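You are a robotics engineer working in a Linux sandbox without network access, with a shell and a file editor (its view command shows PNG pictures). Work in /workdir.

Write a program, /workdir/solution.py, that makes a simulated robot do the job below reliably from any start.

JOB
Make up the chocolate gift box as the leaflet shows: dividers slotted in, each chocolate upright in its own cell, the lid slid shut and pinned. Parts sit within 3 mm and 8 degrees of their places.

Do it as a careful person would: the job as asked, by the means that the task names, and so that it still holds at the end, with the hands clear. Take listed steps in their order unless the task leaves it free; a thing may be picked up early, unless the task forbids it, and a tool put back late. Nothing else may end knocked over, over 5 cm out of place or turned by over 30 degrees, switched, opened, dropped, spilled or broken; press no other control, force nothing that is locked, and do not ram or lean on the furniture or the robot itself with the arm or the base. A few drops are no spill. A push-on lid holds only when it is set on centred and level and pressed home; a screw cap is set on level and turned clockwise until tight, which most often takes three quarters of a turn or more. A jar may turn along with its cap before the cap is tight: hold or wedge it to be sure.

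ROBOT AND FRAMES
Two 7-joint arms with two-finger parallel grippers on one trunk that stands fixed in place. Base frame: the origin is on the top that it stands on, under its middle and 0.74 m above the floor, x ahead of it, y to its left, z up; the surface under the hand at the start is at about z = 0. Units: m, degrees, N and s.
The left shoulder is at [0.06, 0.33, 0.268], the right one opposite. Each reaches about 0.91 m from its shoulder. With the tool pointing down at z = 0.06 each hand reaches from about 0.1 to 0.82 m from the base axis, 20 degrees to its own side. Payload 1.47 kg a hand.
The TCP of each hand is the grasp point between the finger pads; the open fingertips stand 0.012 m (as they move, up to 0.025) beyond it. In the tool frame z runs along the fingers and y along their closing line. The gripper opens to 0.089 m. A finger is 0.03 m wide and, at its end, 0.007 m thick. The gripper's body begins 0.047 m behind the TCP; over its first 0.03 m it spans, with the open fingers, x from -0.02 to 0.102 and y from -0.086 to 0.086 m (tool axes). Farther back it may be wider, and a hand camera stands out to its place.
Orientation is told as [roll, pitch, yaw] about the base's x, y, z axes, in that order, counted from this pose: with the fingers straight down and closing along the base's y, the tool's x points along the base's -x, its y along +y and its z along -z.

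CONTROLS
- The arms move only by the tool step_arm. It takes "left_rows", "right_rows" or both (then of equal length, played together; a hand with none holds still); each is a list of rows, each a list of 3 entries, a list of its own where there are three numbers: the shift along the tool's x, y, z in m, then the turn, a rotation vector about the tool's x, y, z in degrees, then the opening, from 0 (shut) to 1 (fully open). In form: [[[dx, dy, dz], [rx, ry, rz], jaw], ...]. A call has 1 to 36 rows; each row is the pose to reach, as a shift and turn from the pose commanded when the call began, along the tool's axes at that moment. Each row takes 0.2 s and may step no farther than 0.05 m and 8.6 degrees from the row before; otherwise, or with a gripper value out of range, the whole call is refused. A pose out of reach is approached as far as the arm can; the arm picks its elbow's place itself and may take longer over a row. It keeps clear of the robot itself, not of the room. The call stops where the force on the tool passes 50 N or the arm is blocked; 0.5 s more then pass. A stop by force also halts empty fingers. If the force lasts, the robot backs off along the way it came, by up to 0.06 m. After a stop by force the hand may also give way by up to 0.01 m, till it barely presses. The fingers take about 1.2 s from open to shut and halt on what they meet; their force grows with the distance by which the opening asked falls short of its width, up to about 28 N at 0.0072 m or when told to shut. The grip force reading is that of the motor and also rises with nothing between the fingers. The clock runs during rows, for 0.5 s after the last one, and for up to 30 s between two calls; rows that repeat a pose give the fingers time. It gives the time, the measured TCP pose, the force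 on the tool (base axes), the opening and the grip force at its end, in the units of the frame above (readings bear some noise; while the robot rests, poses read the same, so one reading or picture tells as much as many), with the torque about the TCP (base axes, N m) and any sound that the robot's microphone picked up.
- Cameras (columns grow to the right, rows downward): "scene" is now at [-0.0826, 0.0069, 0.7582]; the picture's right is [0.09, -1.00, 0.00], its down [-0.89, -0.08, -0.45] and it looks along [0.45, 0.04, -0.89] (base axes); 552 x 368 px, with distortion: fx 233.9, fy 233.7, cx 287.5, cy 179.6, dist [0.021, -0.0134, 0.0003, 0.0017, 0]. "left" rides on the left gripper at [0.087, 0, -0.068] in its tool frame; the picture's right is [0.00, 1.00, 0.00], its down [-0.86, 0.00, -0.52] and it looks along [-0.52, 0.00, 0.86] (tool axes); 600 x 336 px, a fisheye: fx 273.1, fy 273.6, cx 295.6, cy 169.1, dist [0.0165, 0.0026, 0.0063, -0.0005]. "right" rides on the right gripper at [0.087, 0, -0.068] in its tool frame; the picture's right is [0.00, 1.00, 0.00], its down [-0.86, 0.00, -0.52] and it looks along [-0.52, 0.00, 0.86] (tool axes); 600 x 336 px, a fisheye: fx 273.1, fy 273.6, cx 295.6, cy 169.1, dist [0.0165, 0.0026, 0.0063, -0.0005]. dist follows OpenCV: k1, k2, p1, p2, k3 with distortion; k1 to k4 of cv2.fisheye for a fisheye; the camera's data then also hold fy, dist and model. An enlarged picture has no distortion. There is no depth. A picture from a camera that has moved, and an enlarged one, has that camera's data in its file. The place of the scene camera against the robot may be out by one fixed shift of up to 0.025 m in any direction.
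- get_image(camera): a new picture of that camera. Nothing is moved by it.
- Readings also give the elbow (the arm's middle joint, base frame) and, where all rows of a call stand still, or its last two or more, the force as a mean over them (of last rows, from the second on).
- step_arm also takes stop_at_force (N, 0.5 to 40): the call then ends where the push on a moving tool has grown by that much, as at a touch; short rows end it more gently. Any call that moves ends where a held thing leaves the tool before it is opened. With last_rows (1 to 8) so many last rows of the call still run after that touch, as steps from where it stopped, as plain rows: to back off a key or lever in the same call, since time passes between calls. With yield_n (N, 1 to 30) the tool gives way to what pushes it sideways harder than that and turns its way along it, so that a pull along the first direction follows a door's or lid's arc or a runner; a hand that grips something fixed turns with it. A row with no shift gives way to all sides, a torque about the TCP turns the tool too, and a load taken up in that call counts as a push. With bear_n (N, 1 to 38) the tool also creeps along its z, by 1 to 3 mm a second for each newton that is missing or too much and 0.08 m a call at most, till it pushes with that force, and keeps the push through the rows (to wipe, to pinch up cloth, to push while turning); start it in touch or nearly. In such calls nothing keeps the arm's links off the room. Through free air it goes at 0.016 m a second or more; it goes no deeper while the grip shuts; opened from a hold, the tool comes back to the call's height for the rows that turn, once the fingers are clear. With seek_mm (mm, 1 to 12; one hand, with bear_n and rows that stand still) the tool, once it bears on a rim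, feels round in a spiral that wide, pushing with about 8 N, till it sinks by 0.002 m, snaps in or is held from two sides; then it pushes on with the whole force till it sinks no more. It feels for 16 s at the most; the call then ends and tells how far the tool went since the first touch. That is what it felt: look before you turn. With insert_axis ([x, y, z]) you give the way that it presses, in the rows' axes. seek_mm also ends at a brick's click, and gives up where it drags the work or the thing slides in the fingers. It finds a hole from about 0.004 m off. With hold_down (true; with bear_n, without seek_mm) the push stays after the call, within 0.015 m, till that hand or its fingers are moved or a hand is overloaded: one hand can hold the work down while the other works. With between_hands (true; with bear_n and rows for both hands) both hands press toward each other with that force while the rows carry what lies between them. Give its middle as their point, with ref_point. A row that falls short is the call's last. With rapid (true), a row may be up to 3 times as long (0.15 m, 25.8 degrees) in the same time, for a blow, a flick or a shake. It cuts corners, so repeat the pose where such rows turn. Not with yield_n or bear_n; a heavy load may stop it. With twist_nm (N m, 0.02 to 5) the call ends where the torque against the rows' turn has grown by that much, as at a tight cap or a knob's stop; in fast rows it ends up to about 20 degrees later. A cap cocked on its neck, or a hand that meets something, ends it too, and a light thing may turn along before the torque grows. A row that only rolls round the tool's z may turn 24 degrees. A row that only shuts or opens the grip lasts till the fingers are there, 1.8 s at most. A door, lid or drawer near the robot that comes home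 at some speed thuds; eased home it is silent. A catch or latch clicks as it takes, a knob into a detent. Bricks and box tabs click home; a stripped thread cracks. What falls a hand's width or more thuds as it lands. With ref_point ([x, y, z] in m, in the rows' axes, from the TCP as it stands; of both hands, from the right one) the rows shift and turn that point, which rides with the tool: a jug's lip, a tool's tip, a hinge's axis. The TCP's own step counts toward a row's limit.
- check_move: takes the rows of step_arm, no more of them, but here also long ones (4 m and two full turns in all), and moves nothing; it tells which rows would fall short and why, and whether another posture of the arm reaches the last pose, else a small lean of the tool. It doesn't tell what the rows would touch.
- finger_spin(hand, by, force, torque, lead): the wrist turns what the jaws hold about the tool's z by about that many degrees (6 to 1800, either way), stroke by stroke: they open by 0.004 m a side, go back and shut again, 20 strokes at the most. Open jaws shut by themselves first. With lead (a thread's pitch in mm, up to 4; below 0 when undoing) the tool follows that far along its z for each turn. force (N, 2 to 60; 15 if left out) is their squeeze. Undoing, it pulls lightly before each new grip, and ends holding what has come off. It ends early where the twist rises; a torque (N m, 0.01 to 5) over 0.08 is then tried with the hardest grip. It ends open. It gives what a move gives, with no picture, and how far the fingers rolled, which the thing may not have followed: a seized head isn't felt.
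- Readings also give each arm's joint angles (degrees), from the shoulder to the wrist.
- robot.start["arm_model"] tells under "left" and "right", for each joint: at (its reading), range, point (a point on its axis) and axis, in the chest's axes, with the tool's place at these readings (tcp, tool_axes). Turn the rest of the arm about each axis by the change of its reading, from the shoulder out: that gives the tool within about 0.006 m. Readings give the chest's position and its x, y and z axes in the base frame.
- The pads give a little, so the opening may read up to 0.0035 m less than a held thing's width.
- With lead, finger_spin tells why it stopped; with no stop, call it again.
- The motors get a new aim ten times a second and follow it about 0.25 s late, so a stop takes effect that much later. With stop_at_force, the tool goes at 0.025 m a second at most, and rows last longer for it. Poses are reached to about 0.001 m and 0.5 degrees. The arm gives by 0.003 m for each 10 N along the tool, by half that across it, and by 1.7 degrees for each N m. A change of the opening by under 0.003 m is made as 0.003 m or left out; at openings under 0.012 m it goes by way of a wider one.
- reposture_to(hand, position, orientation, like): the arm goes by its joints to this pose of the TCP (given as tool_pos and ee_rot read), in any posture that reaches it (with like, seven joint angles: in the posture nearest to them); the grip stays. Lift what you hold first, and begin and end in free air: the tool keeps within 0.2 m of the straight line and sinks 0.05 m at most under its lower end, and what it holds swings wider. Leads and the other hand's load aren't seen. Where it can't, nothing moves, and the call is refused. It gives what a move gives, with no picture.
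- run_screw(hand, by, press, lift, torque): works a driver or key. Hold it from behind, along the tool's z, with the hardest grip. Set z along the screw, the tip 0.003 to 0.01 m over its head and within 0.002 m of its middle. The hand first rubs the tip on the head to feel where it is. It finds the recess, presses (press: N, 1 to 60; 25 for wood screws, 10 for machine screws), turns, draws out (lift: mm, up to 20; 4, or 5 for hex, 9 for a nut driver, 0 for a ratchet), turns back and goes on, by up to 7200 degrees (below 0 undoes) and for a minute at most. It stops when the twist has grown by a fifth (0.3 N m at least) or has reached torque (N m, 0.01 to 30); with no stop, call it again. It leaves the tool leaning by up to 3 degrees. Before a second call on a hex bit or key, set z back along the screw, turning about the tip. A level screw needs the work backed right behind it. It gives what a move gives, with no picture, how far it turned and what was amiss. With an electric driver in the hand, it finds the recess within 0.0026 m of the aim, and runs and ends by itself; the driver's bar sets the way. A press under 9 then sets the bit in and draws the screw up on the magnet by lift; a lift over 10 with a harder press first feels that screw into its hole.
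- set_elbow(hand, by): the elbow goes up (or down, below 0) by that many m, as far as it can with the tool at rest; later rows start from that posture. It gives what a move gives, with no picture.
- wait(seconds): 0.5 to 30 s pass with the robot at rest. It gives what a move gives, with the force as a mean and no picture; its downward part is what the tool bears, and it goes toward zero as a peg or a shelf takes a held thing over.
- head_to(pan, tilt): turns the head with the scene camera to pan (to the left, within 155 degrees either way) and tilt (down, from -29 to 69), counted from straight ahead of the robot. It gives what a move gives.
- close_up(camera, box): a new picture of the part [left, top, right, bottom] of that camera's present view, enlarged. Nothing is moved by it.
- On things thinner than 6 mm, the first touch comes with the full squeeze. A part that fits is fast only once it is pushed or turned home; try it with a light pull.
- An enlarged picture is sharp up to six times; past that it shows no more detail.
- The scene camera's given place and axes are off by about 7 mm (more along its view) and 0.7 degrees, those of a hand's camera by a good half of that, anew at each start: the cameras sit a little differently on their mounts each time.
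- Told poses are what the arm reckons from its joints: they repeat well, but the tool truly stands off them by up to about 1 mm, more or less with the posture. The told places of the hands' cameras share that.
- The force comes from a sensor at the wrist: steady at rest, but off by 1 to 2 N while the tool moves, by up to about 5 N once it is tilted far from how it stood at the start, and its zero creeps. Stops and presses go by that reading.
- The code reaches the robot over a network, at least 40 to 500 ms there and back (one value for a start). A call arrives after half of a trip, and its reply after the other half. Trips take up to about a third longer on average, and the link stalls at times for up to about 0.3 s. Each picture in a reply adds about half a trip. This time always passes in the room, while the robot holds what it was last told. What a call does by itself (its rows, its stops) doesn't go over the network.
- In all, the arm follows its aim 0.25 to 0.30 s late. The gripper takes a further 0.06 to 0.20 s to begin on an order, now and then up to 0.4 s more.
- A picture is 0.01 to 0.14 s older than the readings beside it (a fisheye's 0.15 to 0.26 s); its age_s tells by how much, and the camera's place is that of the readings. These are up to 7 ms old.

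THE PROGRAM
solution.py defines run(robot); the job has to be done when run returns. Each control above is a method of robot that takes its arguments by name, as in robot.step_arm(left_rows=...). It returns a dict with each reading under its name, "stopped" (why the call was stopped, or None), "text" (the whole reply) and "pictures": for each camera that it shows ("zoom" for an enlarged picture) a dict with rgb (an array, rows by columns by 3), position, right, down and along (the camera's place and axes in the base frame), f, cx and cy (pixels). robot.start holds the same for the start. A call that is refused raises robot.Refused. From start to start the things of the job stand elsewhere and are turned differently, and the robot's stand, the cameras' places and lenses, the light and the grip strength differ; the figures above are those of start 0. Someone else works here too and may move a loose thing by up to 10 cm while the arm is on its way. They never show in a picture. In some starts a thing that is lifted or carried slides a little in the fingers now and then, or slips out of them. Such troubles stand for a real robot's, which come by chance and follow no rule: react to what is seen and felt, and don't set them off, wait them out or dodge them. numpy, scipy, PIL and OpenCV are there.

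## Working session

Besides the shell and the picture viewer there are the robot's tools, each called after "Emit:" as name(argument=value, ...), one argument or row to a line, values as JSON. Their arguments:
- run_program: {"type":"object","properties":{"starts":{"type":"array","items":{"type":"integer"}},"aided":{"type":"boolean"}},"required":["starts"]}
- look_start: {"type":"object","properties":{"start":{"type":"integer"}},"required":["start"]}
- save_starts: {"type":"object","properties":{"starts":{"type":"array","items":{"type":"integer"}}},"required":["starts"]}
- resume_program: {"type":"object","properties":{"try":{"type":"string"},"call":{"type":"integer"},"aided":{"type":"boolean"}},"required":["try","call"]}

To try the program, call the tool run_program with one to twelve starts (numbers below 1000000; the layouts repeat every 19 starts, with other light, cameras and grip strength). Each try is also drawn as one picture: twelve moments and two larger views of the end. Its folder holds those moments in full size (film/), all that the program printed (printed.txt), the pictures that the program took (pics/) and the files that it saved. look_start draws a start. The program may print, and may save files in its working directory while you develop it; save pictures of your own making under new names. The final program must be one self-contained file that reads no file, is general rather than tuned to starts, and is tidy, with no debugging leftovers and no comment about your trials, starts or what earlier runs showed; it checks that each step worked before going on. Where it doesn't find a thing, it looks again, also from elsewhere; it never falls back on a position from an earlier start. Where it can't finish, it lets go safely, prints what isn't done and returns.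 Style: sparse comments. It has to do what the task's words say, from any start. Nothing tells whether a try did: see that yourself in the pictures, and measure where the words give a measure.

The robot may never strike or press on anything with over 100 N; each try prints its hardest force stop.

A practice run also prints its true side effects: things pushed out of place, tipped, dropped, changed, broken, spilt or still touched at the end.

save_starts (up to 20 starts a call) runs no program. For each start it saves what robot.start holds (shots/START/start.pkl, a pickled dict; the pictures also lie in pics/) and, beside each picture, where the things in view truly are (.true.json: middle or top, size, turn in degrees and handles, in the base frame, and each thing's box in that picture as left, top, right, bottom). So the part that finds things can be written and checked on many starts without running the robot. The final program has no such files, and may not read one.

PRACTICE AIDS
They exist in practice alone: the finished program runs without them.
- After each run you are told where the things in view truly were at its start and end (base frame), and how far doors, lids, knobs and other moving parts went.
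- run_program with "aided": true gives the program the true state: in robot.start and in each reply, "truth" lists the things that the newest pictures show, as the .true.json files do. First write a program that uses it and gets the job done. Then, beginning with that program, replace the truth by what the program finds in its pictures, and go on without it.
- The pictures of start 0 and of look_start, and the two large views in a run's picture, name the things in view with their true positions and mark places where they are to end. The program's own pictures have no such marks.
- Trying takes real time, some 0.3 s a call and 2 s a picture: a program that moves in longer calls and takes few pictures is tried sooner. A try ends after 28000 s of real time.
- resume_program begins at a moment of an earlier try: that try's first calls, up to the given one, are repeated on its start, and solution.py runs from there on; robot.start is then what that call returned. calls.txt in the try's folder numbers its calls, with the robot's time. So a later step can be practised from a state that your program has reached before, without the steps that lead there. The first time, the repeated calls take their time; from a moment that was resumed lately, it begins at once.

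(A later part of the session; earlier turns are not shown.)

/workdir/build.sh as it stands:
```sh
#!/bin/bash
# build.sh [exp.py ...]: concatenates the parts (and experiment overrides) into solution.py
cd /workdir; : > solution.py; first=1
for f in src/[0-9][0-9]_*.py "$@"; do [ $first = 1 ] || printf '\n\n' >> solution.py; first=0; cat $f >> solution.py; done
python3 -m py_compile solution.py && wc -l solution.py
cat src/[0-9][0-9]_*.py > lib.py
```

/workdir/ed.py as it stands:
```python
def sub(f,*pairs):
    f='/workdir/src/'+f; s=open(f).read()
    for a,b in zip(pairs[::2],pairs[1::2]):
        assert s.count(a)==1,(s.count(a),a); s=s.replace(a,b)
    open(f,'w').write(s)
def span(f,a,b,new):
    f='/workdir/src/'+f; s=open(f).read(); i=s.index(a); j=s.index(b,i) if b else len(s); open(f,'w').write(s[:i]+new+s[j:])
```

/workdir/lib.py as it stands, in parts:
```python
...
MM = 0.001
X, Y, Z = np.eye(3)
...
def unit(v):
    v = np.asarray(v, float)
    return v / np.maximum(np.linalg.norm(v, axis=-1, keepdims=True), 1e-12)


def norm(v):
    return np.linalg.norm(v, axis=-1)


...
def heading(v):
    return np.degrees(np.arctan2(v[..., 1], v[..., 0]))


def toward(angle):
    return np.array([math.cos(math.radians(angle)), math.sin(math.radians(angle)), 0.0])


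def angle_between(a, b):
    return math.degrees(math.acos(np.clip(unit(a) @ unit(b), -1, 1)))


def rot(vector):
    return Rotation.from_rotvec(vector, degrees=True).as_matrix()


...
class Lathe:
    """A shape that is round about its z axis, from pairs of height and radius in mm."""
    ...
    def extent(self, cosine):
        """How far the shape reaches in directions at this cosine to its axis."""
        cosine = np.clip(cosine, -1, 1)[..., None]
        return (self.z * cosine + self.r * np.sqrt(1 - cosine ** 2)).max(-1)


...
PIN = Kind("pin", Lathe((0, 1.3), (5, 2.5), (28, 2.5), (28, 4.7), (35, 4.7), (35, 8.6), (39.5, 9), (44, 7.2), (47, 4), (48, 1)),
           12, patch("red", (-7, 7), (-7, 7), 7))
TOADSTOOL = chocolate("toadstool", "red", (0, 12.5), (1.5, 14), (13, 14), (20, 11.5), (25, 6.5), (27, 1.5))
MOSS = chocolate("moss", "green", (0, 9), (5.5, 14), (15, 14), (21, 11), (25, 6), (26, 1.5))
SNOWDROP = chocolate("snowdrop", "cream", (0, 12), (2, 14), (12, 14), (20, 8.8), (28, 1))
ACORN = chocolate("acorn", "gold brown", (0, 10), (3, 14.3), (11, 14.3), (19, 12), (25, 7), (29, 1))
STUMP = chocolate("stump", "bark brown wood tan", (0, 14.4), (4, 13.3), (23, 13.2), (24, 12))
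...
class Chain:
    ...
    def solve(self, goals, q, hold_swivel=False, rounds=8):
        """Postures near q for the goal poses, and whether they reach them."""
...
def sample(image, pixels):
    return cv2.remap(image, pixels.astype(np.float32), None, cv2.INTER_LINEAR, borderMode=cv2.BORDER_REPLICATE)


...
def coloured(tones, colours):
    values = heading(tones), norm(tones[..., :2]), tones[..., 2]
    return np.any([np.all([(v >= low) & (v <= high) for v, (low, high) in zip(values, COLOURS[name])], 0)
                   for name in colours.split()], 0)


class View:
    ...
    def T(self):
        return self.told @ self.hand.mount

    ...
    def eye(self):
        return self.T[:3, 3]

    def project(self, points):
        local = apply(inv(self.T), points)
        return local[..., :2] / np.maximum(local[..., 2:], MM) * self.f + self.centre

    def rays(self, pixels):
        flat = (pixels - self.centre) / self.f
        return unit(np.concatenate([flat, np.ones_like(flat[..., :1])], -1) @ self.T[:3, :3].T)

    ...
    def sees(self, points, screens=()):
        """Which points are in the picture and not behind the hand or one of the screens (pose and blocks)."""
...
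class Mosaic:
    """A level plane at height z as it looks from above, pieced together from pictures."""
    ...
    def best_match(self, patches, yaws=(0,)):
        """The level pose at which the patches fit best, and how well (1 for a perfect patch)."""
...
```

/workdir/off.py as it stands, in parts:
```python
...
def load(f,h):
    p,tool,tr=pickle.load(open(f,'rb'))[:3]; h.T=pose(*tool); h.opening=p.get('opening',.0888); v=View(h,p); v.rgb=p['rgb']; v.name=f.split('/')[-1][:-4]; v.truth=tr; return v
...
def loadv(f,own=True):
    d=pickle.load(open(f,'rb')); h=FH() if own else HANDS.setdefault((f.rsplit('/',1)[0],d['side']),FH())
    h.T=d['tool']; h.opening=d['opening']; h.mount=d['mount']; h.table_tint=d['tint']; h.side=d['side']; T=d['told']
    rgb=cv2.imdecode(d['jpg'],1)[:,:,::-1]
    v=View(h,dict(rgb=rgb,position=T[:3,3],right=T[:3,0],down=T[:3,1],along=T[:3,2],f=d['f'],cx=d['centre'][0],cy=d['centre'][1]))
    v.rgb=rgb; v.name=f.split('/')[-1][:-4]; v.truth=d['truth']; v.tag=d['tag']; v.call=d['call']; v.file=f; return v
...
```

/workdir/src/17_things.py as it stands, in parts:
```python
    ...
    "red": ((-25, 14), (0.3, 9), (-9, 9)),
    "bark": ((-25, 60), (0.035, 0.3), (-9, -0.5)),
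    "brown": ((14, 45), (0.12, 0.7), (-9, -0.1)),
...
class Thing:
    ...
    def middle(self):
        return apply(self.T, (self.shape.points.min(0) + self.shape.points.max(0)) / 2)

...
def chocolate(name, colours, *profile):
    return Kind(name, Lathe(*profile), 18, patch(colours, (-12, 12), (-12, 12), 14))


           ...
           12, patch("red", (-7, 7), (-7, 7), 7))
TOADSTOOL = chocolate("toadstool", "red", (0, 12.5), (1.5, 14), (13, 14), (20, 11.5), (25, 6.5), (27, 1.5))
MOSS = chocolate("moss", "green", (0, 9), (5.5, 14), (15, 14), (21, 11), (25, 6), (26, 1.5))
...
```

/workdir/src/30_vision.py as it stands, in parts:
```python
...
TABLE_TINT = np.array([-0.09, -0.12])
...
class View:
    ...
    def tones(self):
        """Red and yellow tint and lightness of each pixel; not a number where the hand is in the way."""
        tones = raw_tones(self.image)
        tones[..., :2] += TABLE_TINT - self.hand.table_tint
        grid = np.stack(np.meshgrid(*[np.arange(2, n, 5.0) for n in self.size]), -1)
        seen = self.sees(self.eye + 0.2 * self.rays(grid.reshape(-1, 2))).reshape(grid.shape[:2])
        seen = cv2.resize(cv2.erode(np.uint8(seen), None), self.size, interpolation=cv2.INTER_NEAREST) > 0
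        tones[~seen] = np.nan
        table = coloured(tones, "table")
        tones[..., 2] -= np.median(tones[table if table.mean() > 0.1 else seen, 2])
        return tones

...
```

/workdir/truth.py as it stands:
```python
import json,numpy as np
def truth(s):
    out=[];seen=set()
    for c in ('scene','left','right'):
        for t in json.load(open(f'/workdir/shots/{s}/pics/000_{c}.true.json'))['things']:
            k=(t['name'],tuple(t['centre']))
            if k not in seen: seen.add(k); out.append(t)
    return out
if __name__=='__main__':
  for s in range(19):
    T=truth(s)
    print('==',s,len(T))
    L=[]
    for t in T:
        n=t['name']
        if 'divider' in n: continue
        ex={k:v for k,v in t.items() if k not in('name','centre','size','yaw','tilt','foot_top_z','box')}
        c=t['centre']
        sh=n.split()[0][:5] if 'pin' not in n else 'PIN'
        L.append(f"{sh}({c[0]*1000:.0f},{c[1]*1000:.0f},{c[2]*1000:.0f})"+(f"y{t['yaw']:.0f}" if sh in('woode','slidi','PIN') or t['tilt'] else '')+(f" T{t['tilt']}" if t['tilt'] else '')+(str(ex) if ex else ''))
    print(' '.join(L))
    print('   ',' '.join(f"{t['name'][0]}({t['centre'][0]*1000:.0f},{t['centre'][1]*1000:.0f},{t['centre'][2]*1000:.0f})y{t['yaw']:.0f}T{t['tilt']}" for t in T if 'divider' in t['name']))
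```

View /workdir/tmp/m1.png

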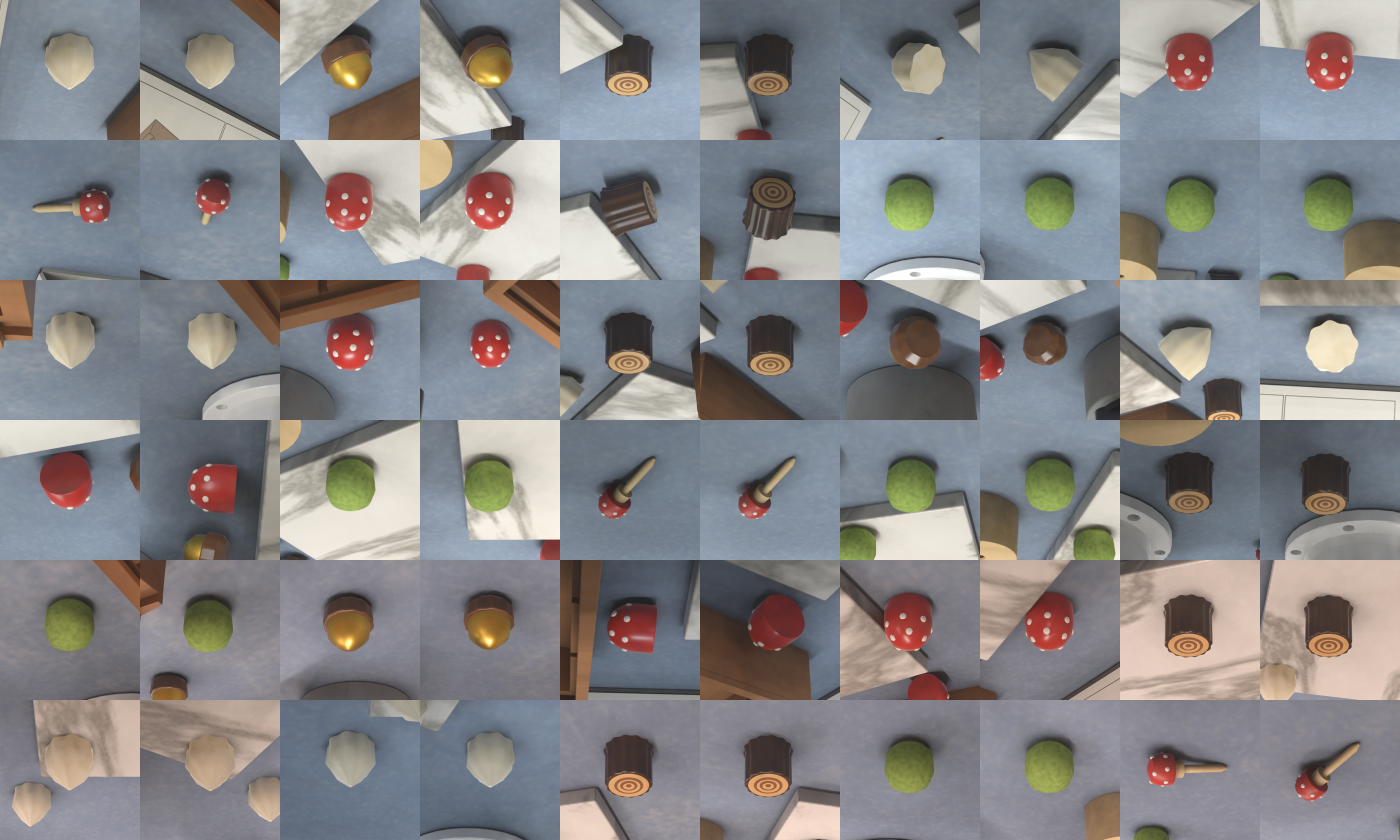

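```bash
cd /workdir && cat > choc.py <<'E'
from off import *
KINDS={k.name:k for k in (MOSS,TOADSTOOL,PIN,ACORN,SNOWDROP,STUMP)}
def sets(starts=(21,23,25,27,28,30,32,33,34,35),names=None):
    for s in starts:
        groups={}
        for f in sorted(glob.glob(f'runs/011_start{s}/v*.pkl')):
            d=pickle.load(open(f,'rb'))
            if d['tag'] and d['tag'][0] in (names or KINDS): groups.setdefault((d['tag'][0],tuple(d['tag'][1])),[]).append(f)
        for (name,c),fs in groups.items():
            vs=[loadv(f) for f in fs]; c=np.array(c)
            t=min([t for t in vs[-1].truth if name in t['name'] and 'block' not in t['name']] or [None],key=lambda t:t and norm(np.array(t['centre'])-c))
            if t and norm(np.array(t['centre'])-c)<.01: yield s,KINDS[name],c,vs,t
def grid(ims,cols,out):
    ims=list(ims)
    while len(ims)%cols: ims.append(ims[0]*0)
    cv2.imwrite(out,np.vstack([np.hstack(ims[i:i+cols]) for i in range(0,len(ims),cols)]))
E
cat > tmp/m2.py <<'E'
import sys; sys.path.insert(0,'/workdir')
from choc import *
ims=[]
for s,k,c,vs,t in sets(names=['moss']):
    if t['tilt'] or s in (21,):
        print(s,t)
        for v in vs: ims.append(cv2.resize(v.rgb[150:450,150:450,::-1],(260,260),interpolation=cv2.INTER_AREA))
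grid(ims,4,'tmp/m1.png')
E
python3 tmp/m2.py
```

```text
21 {'name': 'moss chocolate', 'centre': [0.203, 0.31, 0.013], 'size': [0.028, 0.028, 0.026], 'yaw': -79.0, 'tilt': 0, 'foot_top_z': [0.0, 0.026]}
21 {'name': 'moss chocolate', 'centre': [0.33, 0.336, 0.013], 'size': [0.028, 0.028, 0.026], 'yaw': 77.0, 'tilt': 0, 'foot_top_z': [0.0, 0.026]}
28 {'name': 'moss chocolate', 'centre': [0.455, 0.181, 0.015], 'size': [0.028, 0.028, 0.026], 'yaw': 31.0, 'tilt': 15, 'foot_top_z': [-0.002, 0.033]}
33 {'name': 'moss chocolate', 'centre': [0.31, 0.424, 0.014], 'size': [0.028, 0.028, 0.026], 'yaw': 93.0, 'tilt': 148, 'foot_top_z': [-0.007, 0.035]}
34 {'name': 'moss chocolate', 'centre': [0.203, 0.284, 0.013], 'size': [0.028, 0.028, 0.026], 'yaw': 157.0, 'tilt': 180, 'foot_top_z': [0.0, 0.026]}
```

View /workdir/tmp/m1.png

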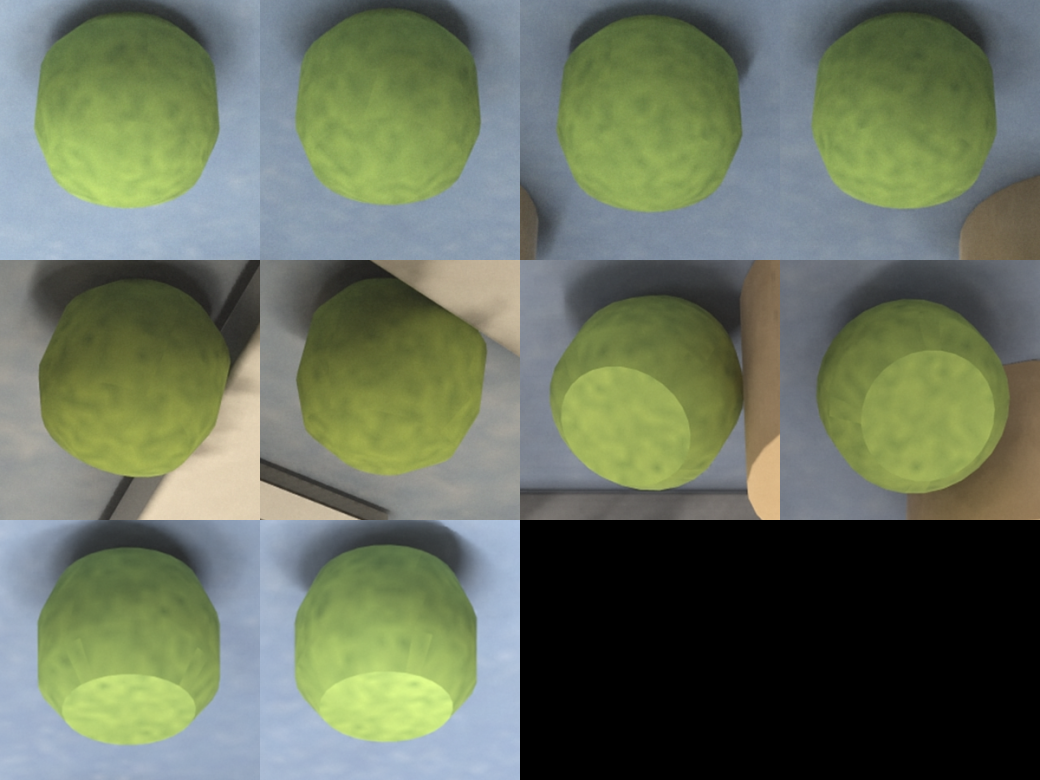

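```bash
cd /workdir && cat > tmp/seg.py <<'E'
import sys; sys.path.insert(0,'/workdir')
from choc import *
def outline(view, kind, middle):
    tones = np.nan_to_num(cv2.resize(view.tones, None, fx=0.5, fy=0.5, interpolation=cv2.INTER_AREA))
    pixels = np.stack(np.meshgrid(*[np.arange(0.5, n - 1, 2) for n in view.size]), -1)
    away = norm(np.cross(view.rays(pixels), middle - view.eye))
    labels = np.select([away < 8 * MM, away < 14 * MM, away < 23 * MM], [cv2.GC_FGD, cv2.GC_PR_FGD, cv2.GC_PR_BGD], cv2.GC_BGD).astype(np.uint8)
    image = np.uint8(np.clip(128 + np.dstack([120 * np.tanh(2.5 * tones[..., :2]), 50 * tones[..., 2]]), 0, 255))
    cv2.grabCut(image, labels, None, np.zeros((1, 65)), np.zeros((1, 65)), 4, cv2.GC_INIT_WITH_MASK)
    mask = cv2.morphologyEx(labels & 1, cv2.MORPH_OPEN, cv2.getStructuringElement(cv2.MORPH_ELLIPSE,(7,7)))
    c = max(cv2.findContours(mask, cv2.RETR_EXTERNAL, cv2.CHAIN_APPROX_NONE)[0], key=len)[:, 0] * 2 + 0.5
    return c
if __name__=='__main__':
  ims=[]; t0=time.time()
  for s,k,c,vs,t in sets(names=sys.argv[1].split(',')):
    for v in vs:
        o=outline(v,k,np.array(t['centre'])+np.random.randn(3)*.001); im=v.rgb[:,:,::-1].copy()
        cv2.polylines(im,[np.int32(o)],True,(255,0,255),2); ims.append(cv2.resize(im[120:480,120:480],(125,125),interpolation=cv2.INTER_AREA))
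  print(len(ims),time.time()-t0); grid(ims,12,'tmp/m1.png')
E
python3 tmp/seg.py snowdrop,stump,acorn
```

```text
100 25.08545470237732
```

View /workdir/tmp/m1.png

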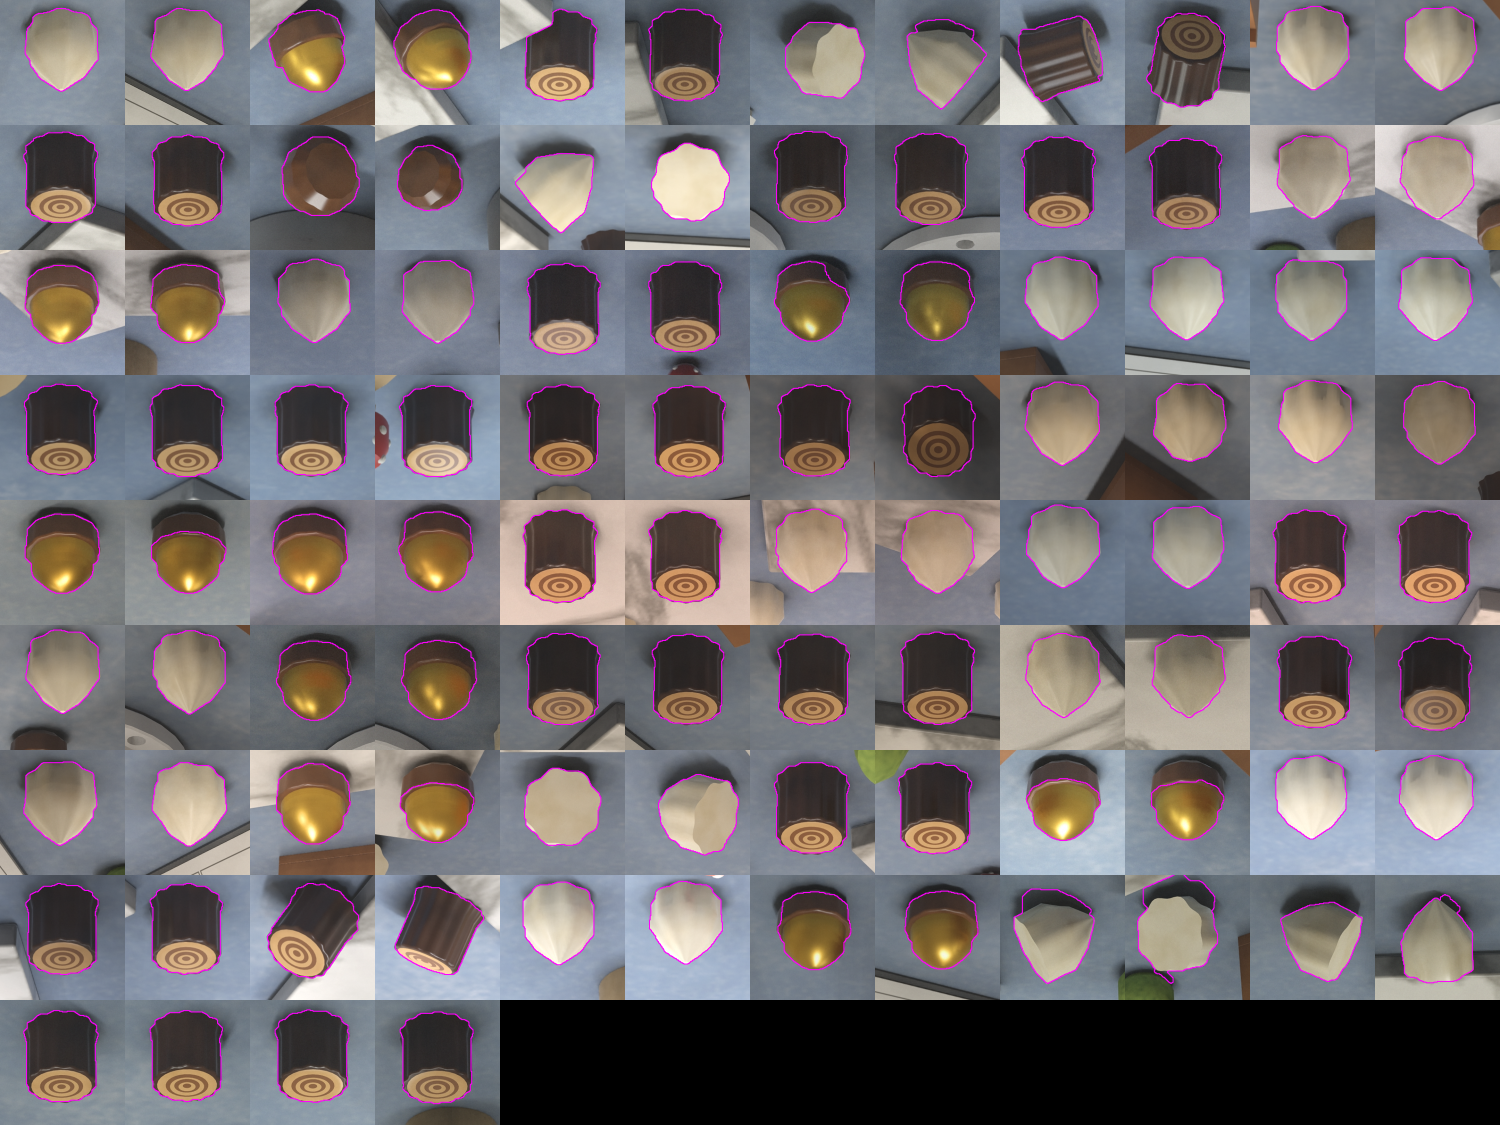

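```bash
cd /workdir && cat > tmp/prof.py <<'E'
import sys; sys.path.insert(0,'/workdir'); sys.path.insert(0,'/workdir/tmp')
from choc import *
from seg import outline
import os
# envelope of the sight rays in the (r,z) plane for upright samples
if not os.path.exists('tmp/outl.pkl'):
    D=[]
    for s,k,c,vs,t in sets(names=['moss','toadstool','snowdrop','acorn','stump']):
        D.append((s,k.name,t,[(v.eye,v.rays(outline(v,k,np.array(t['centre'])))) for v in vs]))
    pickle.dump(D,open('tmp/outl.pkl','wb'))
D=pickle.load(open('tmp/outl.pkl','rb'))
def tangents(eye,rays,c,N=72):
    w=unit(c-eye); u=unit(np.cross(w,Z)); v=np.cross(w,u); a=np.arange(N)*2*np.pi/N
    d=np.outer(np.cos(a),u)+np.outer(np.sin(a),v); h=((rays/(rays@w)[:,None])@d.T).max(0)
    return unit(d-h[:,None]*w)
AX=unit(np.random.RandomState(0).randn(3000,3))
for name,k in KINDS.items():
    if k is PIN: continue
    S=[(s,t,np.concatenate([tangents(e,r,np.array(t['centre'])) for e,r in o]),np.repeat([e for e,r in o],72,0)) for s,n,t,o in D if n==name]
    init={'moss':[(0,9.5),(5.5,13.3),(15,13.9),(21,11),(24,8.5),(26,3)],'toadstool':[(0,13),(3,14),(11,14),(19,11.5),(25,6.5),(27,1.5)],'snowdrop':[(0,13.5),(4,14),(12,12.5),(20,7),(28,.5)],
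      'acorn':[(0,10),(3,13.5),(11,14.3),(19,11),(25,6),(29,1)],'stump':[(0,14.4),(22,13.3),(24,12)]}[name]
    P=np.array(init,float)
    for it in range(6):
        L=Lathe(*P); poses=[]
        for s,t,n,e in S:
            A=AX if t['tilt'] else Z[None]
            b=(n*e).sum(1)-L.extent(A@n.T); c=b@np.linalg.pinv(n).T; r=c@n.T-b; i=np.log1p((r/.0004)**2).sum(1).argmin()
            f=lambda x:((n*(x[:3]*MM-e)).sum(1)+L.extent(n@(unit(x[3:]) if t['tilt'] else Z)))/MM
            x=least_squares(f,np.r_[c[i]/MM,A[i]],loss='cauchy',f_scale=.25).x; poses.append((x[:3]*MM,unit(x[3:]) if t['tilt'] else Z,f(x)))
        def g(p):
            L=Lathe(*np.r_[0,p].reshape(-1,2)); R=[]
            for (s,t,n,e),(c,a,r0) in zip(S,poses):
                r=((n*(c-e)).sum(1)+L.extent(n@a))/MM; w=1/(1+(r0/.25)**2); R.append(np.sqrt(w)*(r-n@np.linalg.solve(n.T@(n*w[:,None]),n.T@(w*r))))
            return np.r_[np.concatenate(R),.3*(p-np.ravel(init)[1:]),5*(p[-2]-init[-1][0])]
        P=np.r_[0,least_squares(g,P.ravel()[1:]).x].reshape(-1,2)
    print(name,P.round(1).tolist(),'foot',np.round([(c[2]-t['foot_top_z'][0])/MM for (s,t,n,e),(c,a,r) in zip(S,poses) if not t['tilt']],1))
    print('  med|r|',np.round([np.median(abs(r)) for c,a,r in poses],2)); print('  tilts',[(t['tilt'],round(angle_between(a,Z))) for (s,t,n,e),(c,a,r) in zip(S,poses) if t['tilt']])
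E
python3 tmp/prof.py
```

```text
moss [[0.0, 10.2], [4.9, 13.8], [15.3, 14.1], [21.6, 11.7], [22.1, 11.3], [26.0, 4.5]] foot [0.8 0.8 0.3 0.9 0.9 1.  1.  1.2 0.9 1.  2.  1.1 1.4 1.5 0.7 1.2 1. ]
  med|r| [0.13 0.07 0.1  0.14 0.05 0.08 0.05 0.05 0.07 0.1  0.07 0.11 0.11 0.09 0.09 0.09 0.07 0.12 0.08 0.11]
  tilts [(15, 16), (148, 150), (180, 179)]
toadstool [[0.0, 13.5], [1.0, 14.0], [13.4, 13.9], [19.1, 12.7], [24.7, 8.8], [27.0, 2.8]] foot [ 0.9  0.6  0.3  0.3  1.   0.8  1.   1.1  1.1  0.6  1.1  0.9  1.5  1.4 -0.1  0.6  1.4]
  med|r| [0.09 0.08 0.12 0.16 0.13 0.13 0.11 0.08 0.08 0.1  0.07 0.2  0.13 0.1  0.07 0.1  0.14 0.1  0.13 0.08]
  tilts [(95, 92), (95, 94), (126, 126)]
acorn [[0.0, 9.8], [3.5, 14.1], [12.2, 14.5], [20.4, 11.5], [25.8, 6.6], [29.0, 1.1]] foot [ 0.9  0.3  1.5  1.4  1.   1.3 -0.1  0.9]
  med|r| [0.09 0.12 0.08 0.11 0.1  0.07 0.07 0.13 0.08 0.09]
  tilts [(26, 24), (108, 108)]
snowdrop [[0.0, 14.0], [3.9, 14.2], [12.1, 14.1], [20.2, 9.0], [28.0, 1.0]] foot [-0.3  0.4  0.7  0.7  0.9  1.  -0.3 -0.6  1.9 -0.3 -0.7  0.7  1.5  0.5  1.1]
  med|r| [0.11 0.18 0.13 0.14 0.11 0.14 0.13 0.16 0.16 0.12 0.12 0.13 0.14 0.12 0.19 0.17 0.15 0.12 0.21 0.09]
  tilts [(121, 120), (121, 121), (121, 121), (121, 121), (121, 122)]
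stump [[0.0, 14.6], [23.5, 12.9], [24.0, 12.4]] foot [ 0.9 -1.5 -1.4  0.3  0.5  1.2  0.8 -0.5 -0.7  1.6  1.1 -0.2 -0.4  0.9  0.6  0.1  0.9  1.1]
  med|r| [0.08 0.11 0.11 0.1  0.17 0.14 0.11 0.09 0.16 0.07 0.09 0.1  0.09 0.08 0.08 0.07 0.07 0.11 0.09 0.11]
  tilts [(94, 94), (28, 28)]
```

```bash
cd /workdir && python3 - <<'E'
from ed import *
span('17_things.py','TOADSTOOL = choc','RACK = ','''TOADSTOOL = chocolate("toadstool", "red", (0, 13.5), (1, 14), (13.4, 13.9), (19.1, 12.7), (24.7, 8.8), (27, 2.8))
MOSS = chocolate("moss", "green", (0, 10.2), (4.9, 13.8), (15.3, 14.1), (21.9, 11.6), (26, 4.5))
SNOWDROP = chocolate("snowdrop", "cream", (0, 14.1), (12.1, 14.1), (20.2, 9), (28, 1))
ACORN = chocolate("acorn", "gold brown", (0, 9.8), (3.5, 14.1), (12.2, 14.5), (20.4, 11.5), (25.8, 6.6), (29, 1.1))
STUMP = chocolate("stump", "bark brown wood tan", (0, 14.6), (23.5, 12.9), (24, 12.4))
''')
E
cat > src/35_round.py <<'E'
def spiral(count):
    """Directions spread evenly over the sphere."""
    z = np.linspace(1, -1, count)
    return np.array([math.sqrt(1 - h * h) * toward(137.508 * k) + h * Z for k, h in enumerate(z)])


def outline(view, colours, middle, radius):
    """Lines of sight along the outline of the thing that is seen in the direction of middle."""
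    tones = np.nan_to_num(view.tones[::2, ::2])
    pixels = np.stack(np.meshgrid(*[np.arange(0, n, 2) for n in view.size]), -1)
    away = norm(np.cross(view.rays(pixels), middle - view.eye)) / radius
    alike, solid = coloured(tones, colours), ~coloured(tones, "table")
    labels = np.uint8(np.select([alike & (away < 0.6), alike & (away < 1.3) | solid & (away < 0.8), away < 1.8],
                                [cv2.GC_FGD, cv2.GC_PR_FGD, cv2.GC_PR_BGD], cv2.GC_BGD))
    if np.sum(labels == cv2.GC_FGD) < 30:
        return None
    image = np.uint8(np.clip(128 + np.dstack([120 * np.tanh(2.5 * tones[..., :2]), 50 * tones[..., 2]]), 0, 255))
    cv2.grabCut(image, labels, None, np.zeros((1, 65)), np.zeros((1, 65)), 4, cv2.GC_INIT_WITH_MASK)
    mask = cv2.morphologyEx(labels & 1, cv2.MORPH_OPEN, cv2.getStructuringElement(cv2.MORPH_ELLIPSE, (7, 7)))
    contours = cv2.findContours(mask, cv2.RETR_EXTERNAL, cv2.CHAIN_APPROX_NONE)[0]
    return view.rays(2.0 * max(contours, key=len)[:, 0]) if contours else None


def tangent_planes(view, rays, distance, screens):
    """Outward normals of the planes of sight that graze an outline where nothing stands in front of it."""
    sight = unit(rays.mean(0))
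    around = rot(np.arange(0, 360, 5)[:, None] * sight) @ unit(np.cross(sight, view.T[:3, 0]))
    reach = rays / (rays @ sight)[:, None] @ around.T
    beside = view.eye + distance * rays[reach.argmax(0)] + 1.2 * MM * around
    return unit(around - reach.max(0)[:, None] * sight)[view.sees(beside, screens)]


def fit_tangents(shape, normals, eyes, axes):
    """For each direction of a round shape's axis: its foot's place between the planes, and the share that it touches."""
    wanted = (normals * eyes).sum(1) - shape.extent(axes @ normals.T)
    weight = np.ones_like(wanted)
    for tolerance in np.geomspace(3 * MM, 0.35 * MM, 8):
        weighted = weight[:, None] * normals.T
        feet = np.linalg.solve(weighted @ normals + 1e-9 * np.eye(3), weighted @ wanted[..., None])[..., 0]
        weight = 1 / (1 + ((feet @ normals.T - wanted) / tolerance) ** 2)
    return feet, weight.mean(1)
E
./build.sh >/dev/null
cat > tmp/r1.py <<'E'
import sys; sys.path.insert(0,'/workdir')
from choc import *
AX=spiral(2500); ims=[]; t0=time.time()
for s,k,c,vs,t in sets(names=sys.argv[1].split(',')):
    N=[];E=[];I=[];sc=[]
    for v in vs:
        T,score=Mosaic([v],k.z,c-.04,c+.04,MM).best_match(k.patches); m=T[:3,3]+k.z*Z; sc.append(score)
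        r=outline(v,k.colours,m,k.shape.radius); n=tangent_planes(v,r,norm(m-v.eye),()); N.append(n); E.append(np.tile(v.eye,(len(n),1)))
        im=v.rgb[:,:,::-1].copy(); cv2.polylines(im,[np.int32(v.project(v.eye+r))],True,(255,0,255),2); cv2.circle(im,np.int32(v.project(m)),5,(0,0,255),-1); I.append(cv2.resize(im[100:500,100:500],(160,160),interpolation=cv2.INTER_AREA))
    F,S=fit_tangents(k.shape,np.concatenate(N),np.concatenate(E),AX); i=S.argmax(); j=np.where(AX@AX[i]<.85,S,0).argmax()
    bad=abs(angle_between(AX[i],Z)-t['tilt'])>6 or S[i]-S[j]<.08 or S[i]<.7
    if bad: ims+=I
    if bad or t['tilt']: print(s,k.name,'blob',np.round(sc,2),'tilt',t['tilt'],round(angle_between(AX[i],Z)),'share %.2f up %.2f rival %.2f'%(S[i],S[0],S[j]),round(angle_between(AX[j],Z)),'BAD'*int(bad))
print(time.time()-t0); grid(ims,8,'tmp/m1.png')
E
python3 tmp/r1.py snowdrop,stump,acorn,moss,toadstool
```

```text
21 acorn blob [0.72 0.78] tilt 26 24 share 0.84 up 0.37 rival 0.52 116 
21 stump blob [0.77 0.74] tilt 0 0 share 0.58 up 0.58 rival 0.44 172 BAD
21 snowdrop blob [0.76 0.8 ] tilt 121 121 share 0.69 up 0.28 rival 0.47 99 BAD
21 stump blob [0.61 0.75] tilt 94 94 share 0.77 up 0.39 rival 0.57 16 
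23 acorn blob [0.76 0.76] tilt 108 105 share 0.71 up 0.37 rival 0.62 169 
23 snowdrop blob [0.79 0.78] tilt 121 122 share 0.75 up 0.36 rival 0.43 92 
23 toadstool blob [0.75 0.84] tilt 95 94 share 0.77 up 0.29 rival 0.53 124 
25 stump blob [0.74 0.73] tilt 0 0 share 0.63 up 0.63 rival 0.45 105 BAD
25 stump blob [0.67 0.78] tilt 0 0 share 0.64 up 0.64 rival 0.44 164 BAD
27 stump blob [0.76 0.76] tilt 0 0 share 0.56 up 0.56 rival 0.43 161 BAD
27 stump blob [0.79 0.68] tilt 0 0 share 0.67 up 0.67 rival 0.47 166 BAD
28 stump blob [0.87 0.78] tilt 0 0 share 0.48 up 0.48 rival 0.43 105 BAD
28 stump blob [0.83 0.83] tilt 0 0 share 0.38 up 0.38 rival 0.23 174 BAD
28 moss blob [0.74 0.68] tilt 15 17 share 0.86 up 0.63 rival 0.67 85 
28 acorn blob [0.77 0.8 ] tilt 0 0 share 0.60 up 0.60 rival 0.48 131 BAD
30 toadstool blob [0.74 0.74] tilt 95 94 share 0.79 up 0.25 rival 0.52 71 
30 stump blob [0.73 0.73] tilt 0 129 share 0.44 up 0.32 rival 0.41 166 BAD
30 stump blob [0.76 0.76] tilt 0 0 share 0.61 up 0.61 rival 0.47 162 BAD
32 stump blob [0.84 0.84] tilt 0 0 share 0.59 up 0.59 rival 0.40 171 BAD
32 stump blob [0.8  0.81] tilt 0 0 share 0.69 up 0.69 rival 0.48 116 BAD
33 stump blob [0.75 0.8 ] tilt 0 0 share 0.69 up 0.69 rival 0.50 172 BAD
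33 snowdrop blob [0.78 0.75] tilt 121 123 share 0.75 up 0.40 rival 0.53 52 
33 stump blob [0.75 0.78] tilt 0 0 share 0.68 up 0.68 rival 0.45 164 BAD
33 moss blob [0.73 0.8 ] tilt 148 150 share 0.85 up 0.51 rival 0.72 30 
34 stump blob [0.8  0.71] tilt 0 0 share 0.68 up 0.68 rival 0.46 163 BAD
34 stump blob [0.73 0.71] tilt 28 26 share 0.69 up 0.26 rival 0.48 161 BAD
34 moss blob [0.73 0.68] tilt 180 180 share 0.94 up 0.66 rival 0.69 14 
35 snowdrop blob [0.83 0.75] tilt 121 123 share 0.77 up 0.28 rival 0.42 57 
35 snowdrop blob [0.81 0.79] tilt 121 121 share 0.78 up 0.21 rival 0.48 49 
35 stump blob [0.77 0.75] tilt 0 0 share 0.55 up 0.55 rival 0.44 161 BAD
35 toadstool blob [0.66 0.69] tilt 126 125 share 0.89 up 0.22 rival 0.56 106 
35 stump blob [0.86 0.75] tilt 0 0 share 0.55 up 0.55 rival 0.41 169 BAD
62.72856283187866
```

View /workdir/tmp/m1.png

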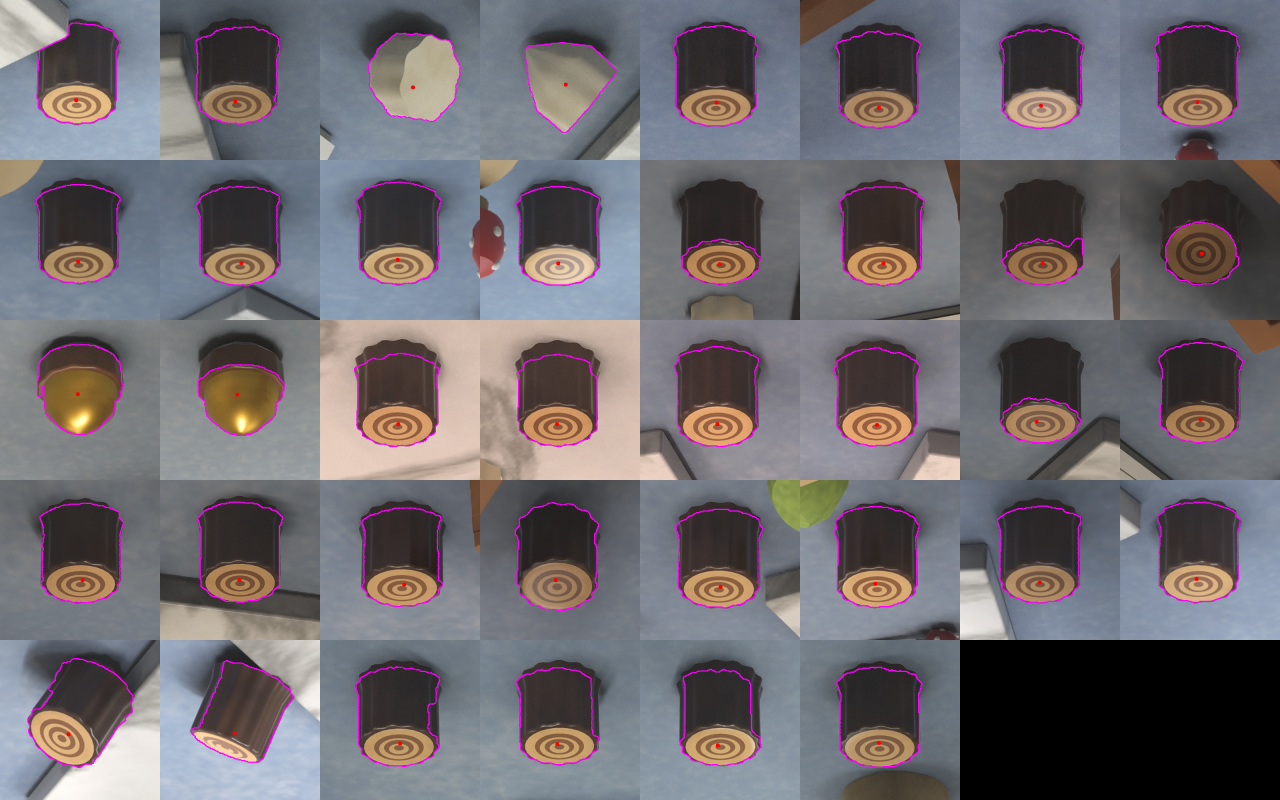

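```bash
cd /workdir && cat > tmp/r2.py <<'E'
import sys; sys.path.insert(0,'/workdir')
from choc import *
R={}
for s,k,c,vs,t in sets(names=['snowdrop','stump','acorn']):
    if t['tilt']: continue
    foot=np.array([*t['centre'][:2],t['foot_top_z'][0]])
    for v in vs:
        h=heading(v.eye-foot); ring=lambda z,r,w=60: np.array([foot+r*toward(h+a)+z*Z for a in np.linspace(-w,w,15)])
        parts={'stump':dict(bark=[ring(z*MM,.013) for z in (5,10,16)],top=[ring(.024,r*MM,180) for r in (3,5,7,9)],shadow=[ring(0,r*MM) for r in (17,19)]),
          'acorn':dict(cup=[ring(z*MM,.014) for z in (6,8)],gold=[ring(.018,.012),ring(.024,.007)],ashadow=[ring(0,r*MM) for r in (14,17)]),'snowdrop':dict(slow=[ring(z*MM,.0135) for z in (4,9)],shigh=[ring(.018,.01),ring(.023,.005)])}[k.name]
        for n,P in parts.items(): R.setdefault(n,[]).append(np.nanmedian(sample(v.tones,v.project(np.array(P))).reshape(-1,3),0))
for n,a in R.items():
    a=np.array(a); q=(0,10,50,90,100); print(n.ljust(8),'hue',np.percentile(heading(a),q).round(),'sat',np.percentile(norm(a[:,:2]),q),'L',np.percentile(a[:,2],q), 'r-b',np.percentile(a[:,0]+a[:,1],q))
E
python3 tmp/r2.py
```

```text
slow     hue [59. 64. 69. 72. 73.] sat [0.07 0.07 0.1  0.16 0.17] L [-0.22 -0.15 -0.02  0.15  0.27] r-b [0.08 0.09 0.13 0.21 0.23]
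shigh    hue [65. 66. 68. 70. 71.] sat [0.09 0.1  0.12 0.13 0.15] L [0.17 0.19 0.28 0.42 0.45] r-b [0.12 0.14 0.15 0.17 0.19]
bark     hue [-63. -48. -27.  -8.  25.] sat [0.06 0.07 0.08 0.13 0.13] L [-1.2  -1.13 -1.03 -0.92 -0.79] r-b [-0.04 -0.    0.04  0.1   0.18]
top      hue [44. 50. 54. 56. 58.] sat [0.23 0.33 0.38 0.41 0.43] L [-0.43 -0.03  0.08  0.17  0.25] r-b [0.32 0.46 0.54 0.57 0.6 ]
shadow   hue [-128. -127. -126. -124.   62.] sat [0.03 0.11 0.15 0.16 0.16] L [-0.5  -0.31 -0.17 -0.08 -0.04] r-b [-0.23 -0.22 -0.2  -0.16  0.04]
cup      hue [-8.  2. 13. 34. 36.] sat [0.11 0.13 0.17 0.3  0.32] L [-1.09 -1.01 -0.86 -0.63 -0.56] r-b [0.09 0.14 0.2  0.42 0.44]
gold     hue [71. 72. 73. 74. 74.] sat [0.67 0.69 0.72 0.79 0.81] L [-0.4  -0.35 -0.23 -0.02 -0.  ] r-b [0.84 0.87 0.89 0.98 1.01]
ashadow  hue [-128. -127. -125.   54.   58.] sat [0.03 0.04 0.12 0.16 0.16] L [-0.52 -0.47 -0.22 -0.16  0.18] r-b [-0.22 -0.22 -0.17  0.06  0.07]
```

```bash
cd /workdir && python3 - <<'E'
from ed import *
sub('17_things.py','"bark": ((-25, 60), (0.035, 0.3), (-9, -0.5)),','"bark": ((-90, 60), (0.03, 0.35), (-9, -0.6)),','"gold brown",','"gold brown bark",')
sub('30_vision.py','''        tones[..., :2] += TABLE_TINT - self.hand.table_tint
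''','''        tones[..., :2] += TABLE_TINT - self.hand.table_tint
        tones[(self.image.max(2) > math.log(253)) & (self.image.min(2) > math.log(225)), :2] = 0
''')
E
./build.sh >/dev/null; python3 tmp/r1.py stump,acorn
cat > tmp/m2.py <<'E'
import sys; sys.path.insert(0,'/workdir')
from choc import *
ims=[]
for s,k,c,vs,t in sets(names=['pin']):
    print(s,t['centre'],t['size'],t['yaw'],t['tilt'],t['foot_top_z'],[round(float(heading(v.eye-c))) for v in vs])
    if s in (21,27,30,35):
        for v in vs: ims.append(cv2.resize(v.rgb[100:500,100:500,::-1],(360,360),interpolation=cv2.INTER_AREA))
grid(ims,4,'tmp/m2.png')
E
python3 tmp/m2.py
```

```text
21 acorn blob [0.7  0.73] tilt 26 24 share 0.84 up 0.37 rival 0.52 111 
21 stump blob [0.66 0.77] tilt 94 94 share 0.78 up 0.39 rival 0.57 16 
23 acorn blob [0.74 0.73] tilt 108 110 share 0.76 up 0.34 rival 0.65 169 
25 stump blob [0.68 0.66] tilt 0 0 share 0.57 up 0.57 rival 0.45 91 BAD
25 acorn blob [0.68 0.73] tilt 0 0 share 0.62 up 0.62 rival 0.45 172 BAD
27 acorn blob [0.72 0.74] tilt 0 2 share 0.52 up 0.52 rival 0.44 125 BAD
27 stump blob [0.74 0.67] tilt 0 0 share 0.52 up 0.52 rival 0.44 163 BAD
30 stump blob [0.74 0.73] tilt 0 129 share 0.45 up 0.31 rival 0.40 166 BAD
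32 stump blob [0.68 0.7 ] tilt 0 0 share 0.64 up 0.64 rival 0.44 165 BAD
33 stump blob [0.7  0.68] tilt 0 0 share 0.69 up 0.69 rival 0.51 172 BAD
33 stump blob [0.69 0.76] tilt 0 0 share 0.68 up 0.68 rival 0.45 164 BAD
34 stump blob [0.72 0.66] tilt 0 0 share 0.66 up 0.66 rival 0.46 163 BAD
34 stump blob [0.72 0.67] tilt 28 29 share 0.80 up 0.28 rival 0.49 142 
35 stump blob [0.68 0.74] tilt 0 0 share 0.66 up 0.66 rival 0.44 165 BAD
23.118282079696655
21 [0.469, 0.207, 0.006] [0.018, 0.018, 0.048] 124.0 78 [-0.009, 0.022] [104, 44]
23 [0.016, 0.189, 0.006] [0.018, 0.018, 0.048] -143.0 78 [-0.009, 0.022] [-16, -16]
25 [0.302, 0.387, 0.006] [0.018, 0.018, 0.048] 107.0 78 [-0.009, 0.022] [-90, -15]
27 [0.4, 0.374, 0.03] [0.018, 0.018, 0.048] -16.0 6 [0.004, 0.055] [75, 15]
28 [0.163, 0.231, 0.006] [0.018, 0.018, 0.048] -173.0 78 [-0.009, 0.022] [-75, -16]
30 [0.324, 0.358, 0.006] [0.018, 0.018, 0.048] -151.0 78 [-0.009, 0.022] [45, -14]
32 [0.267, 0.195, 0.006] [0.018, 0.018, 0.048] 49.0 78 [-0.009, 0.022] [-29, 31]
33 [0.184, 0.39, 0.006] [0.018, 0.018, 0.048] 16.0 78 [-0.009, 0.022] [-31, 29]
34 [0.554, 0.317, 0.006] [0.018, 0.018, 0.048] -4.0 78 [-0.009, 0.022] [120, 60]
35 [0.246, 0.347, 0.006] [0.018, 0.018, 0.048] 42.0 78 [-0.009, 0.022] [1, -59]
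```

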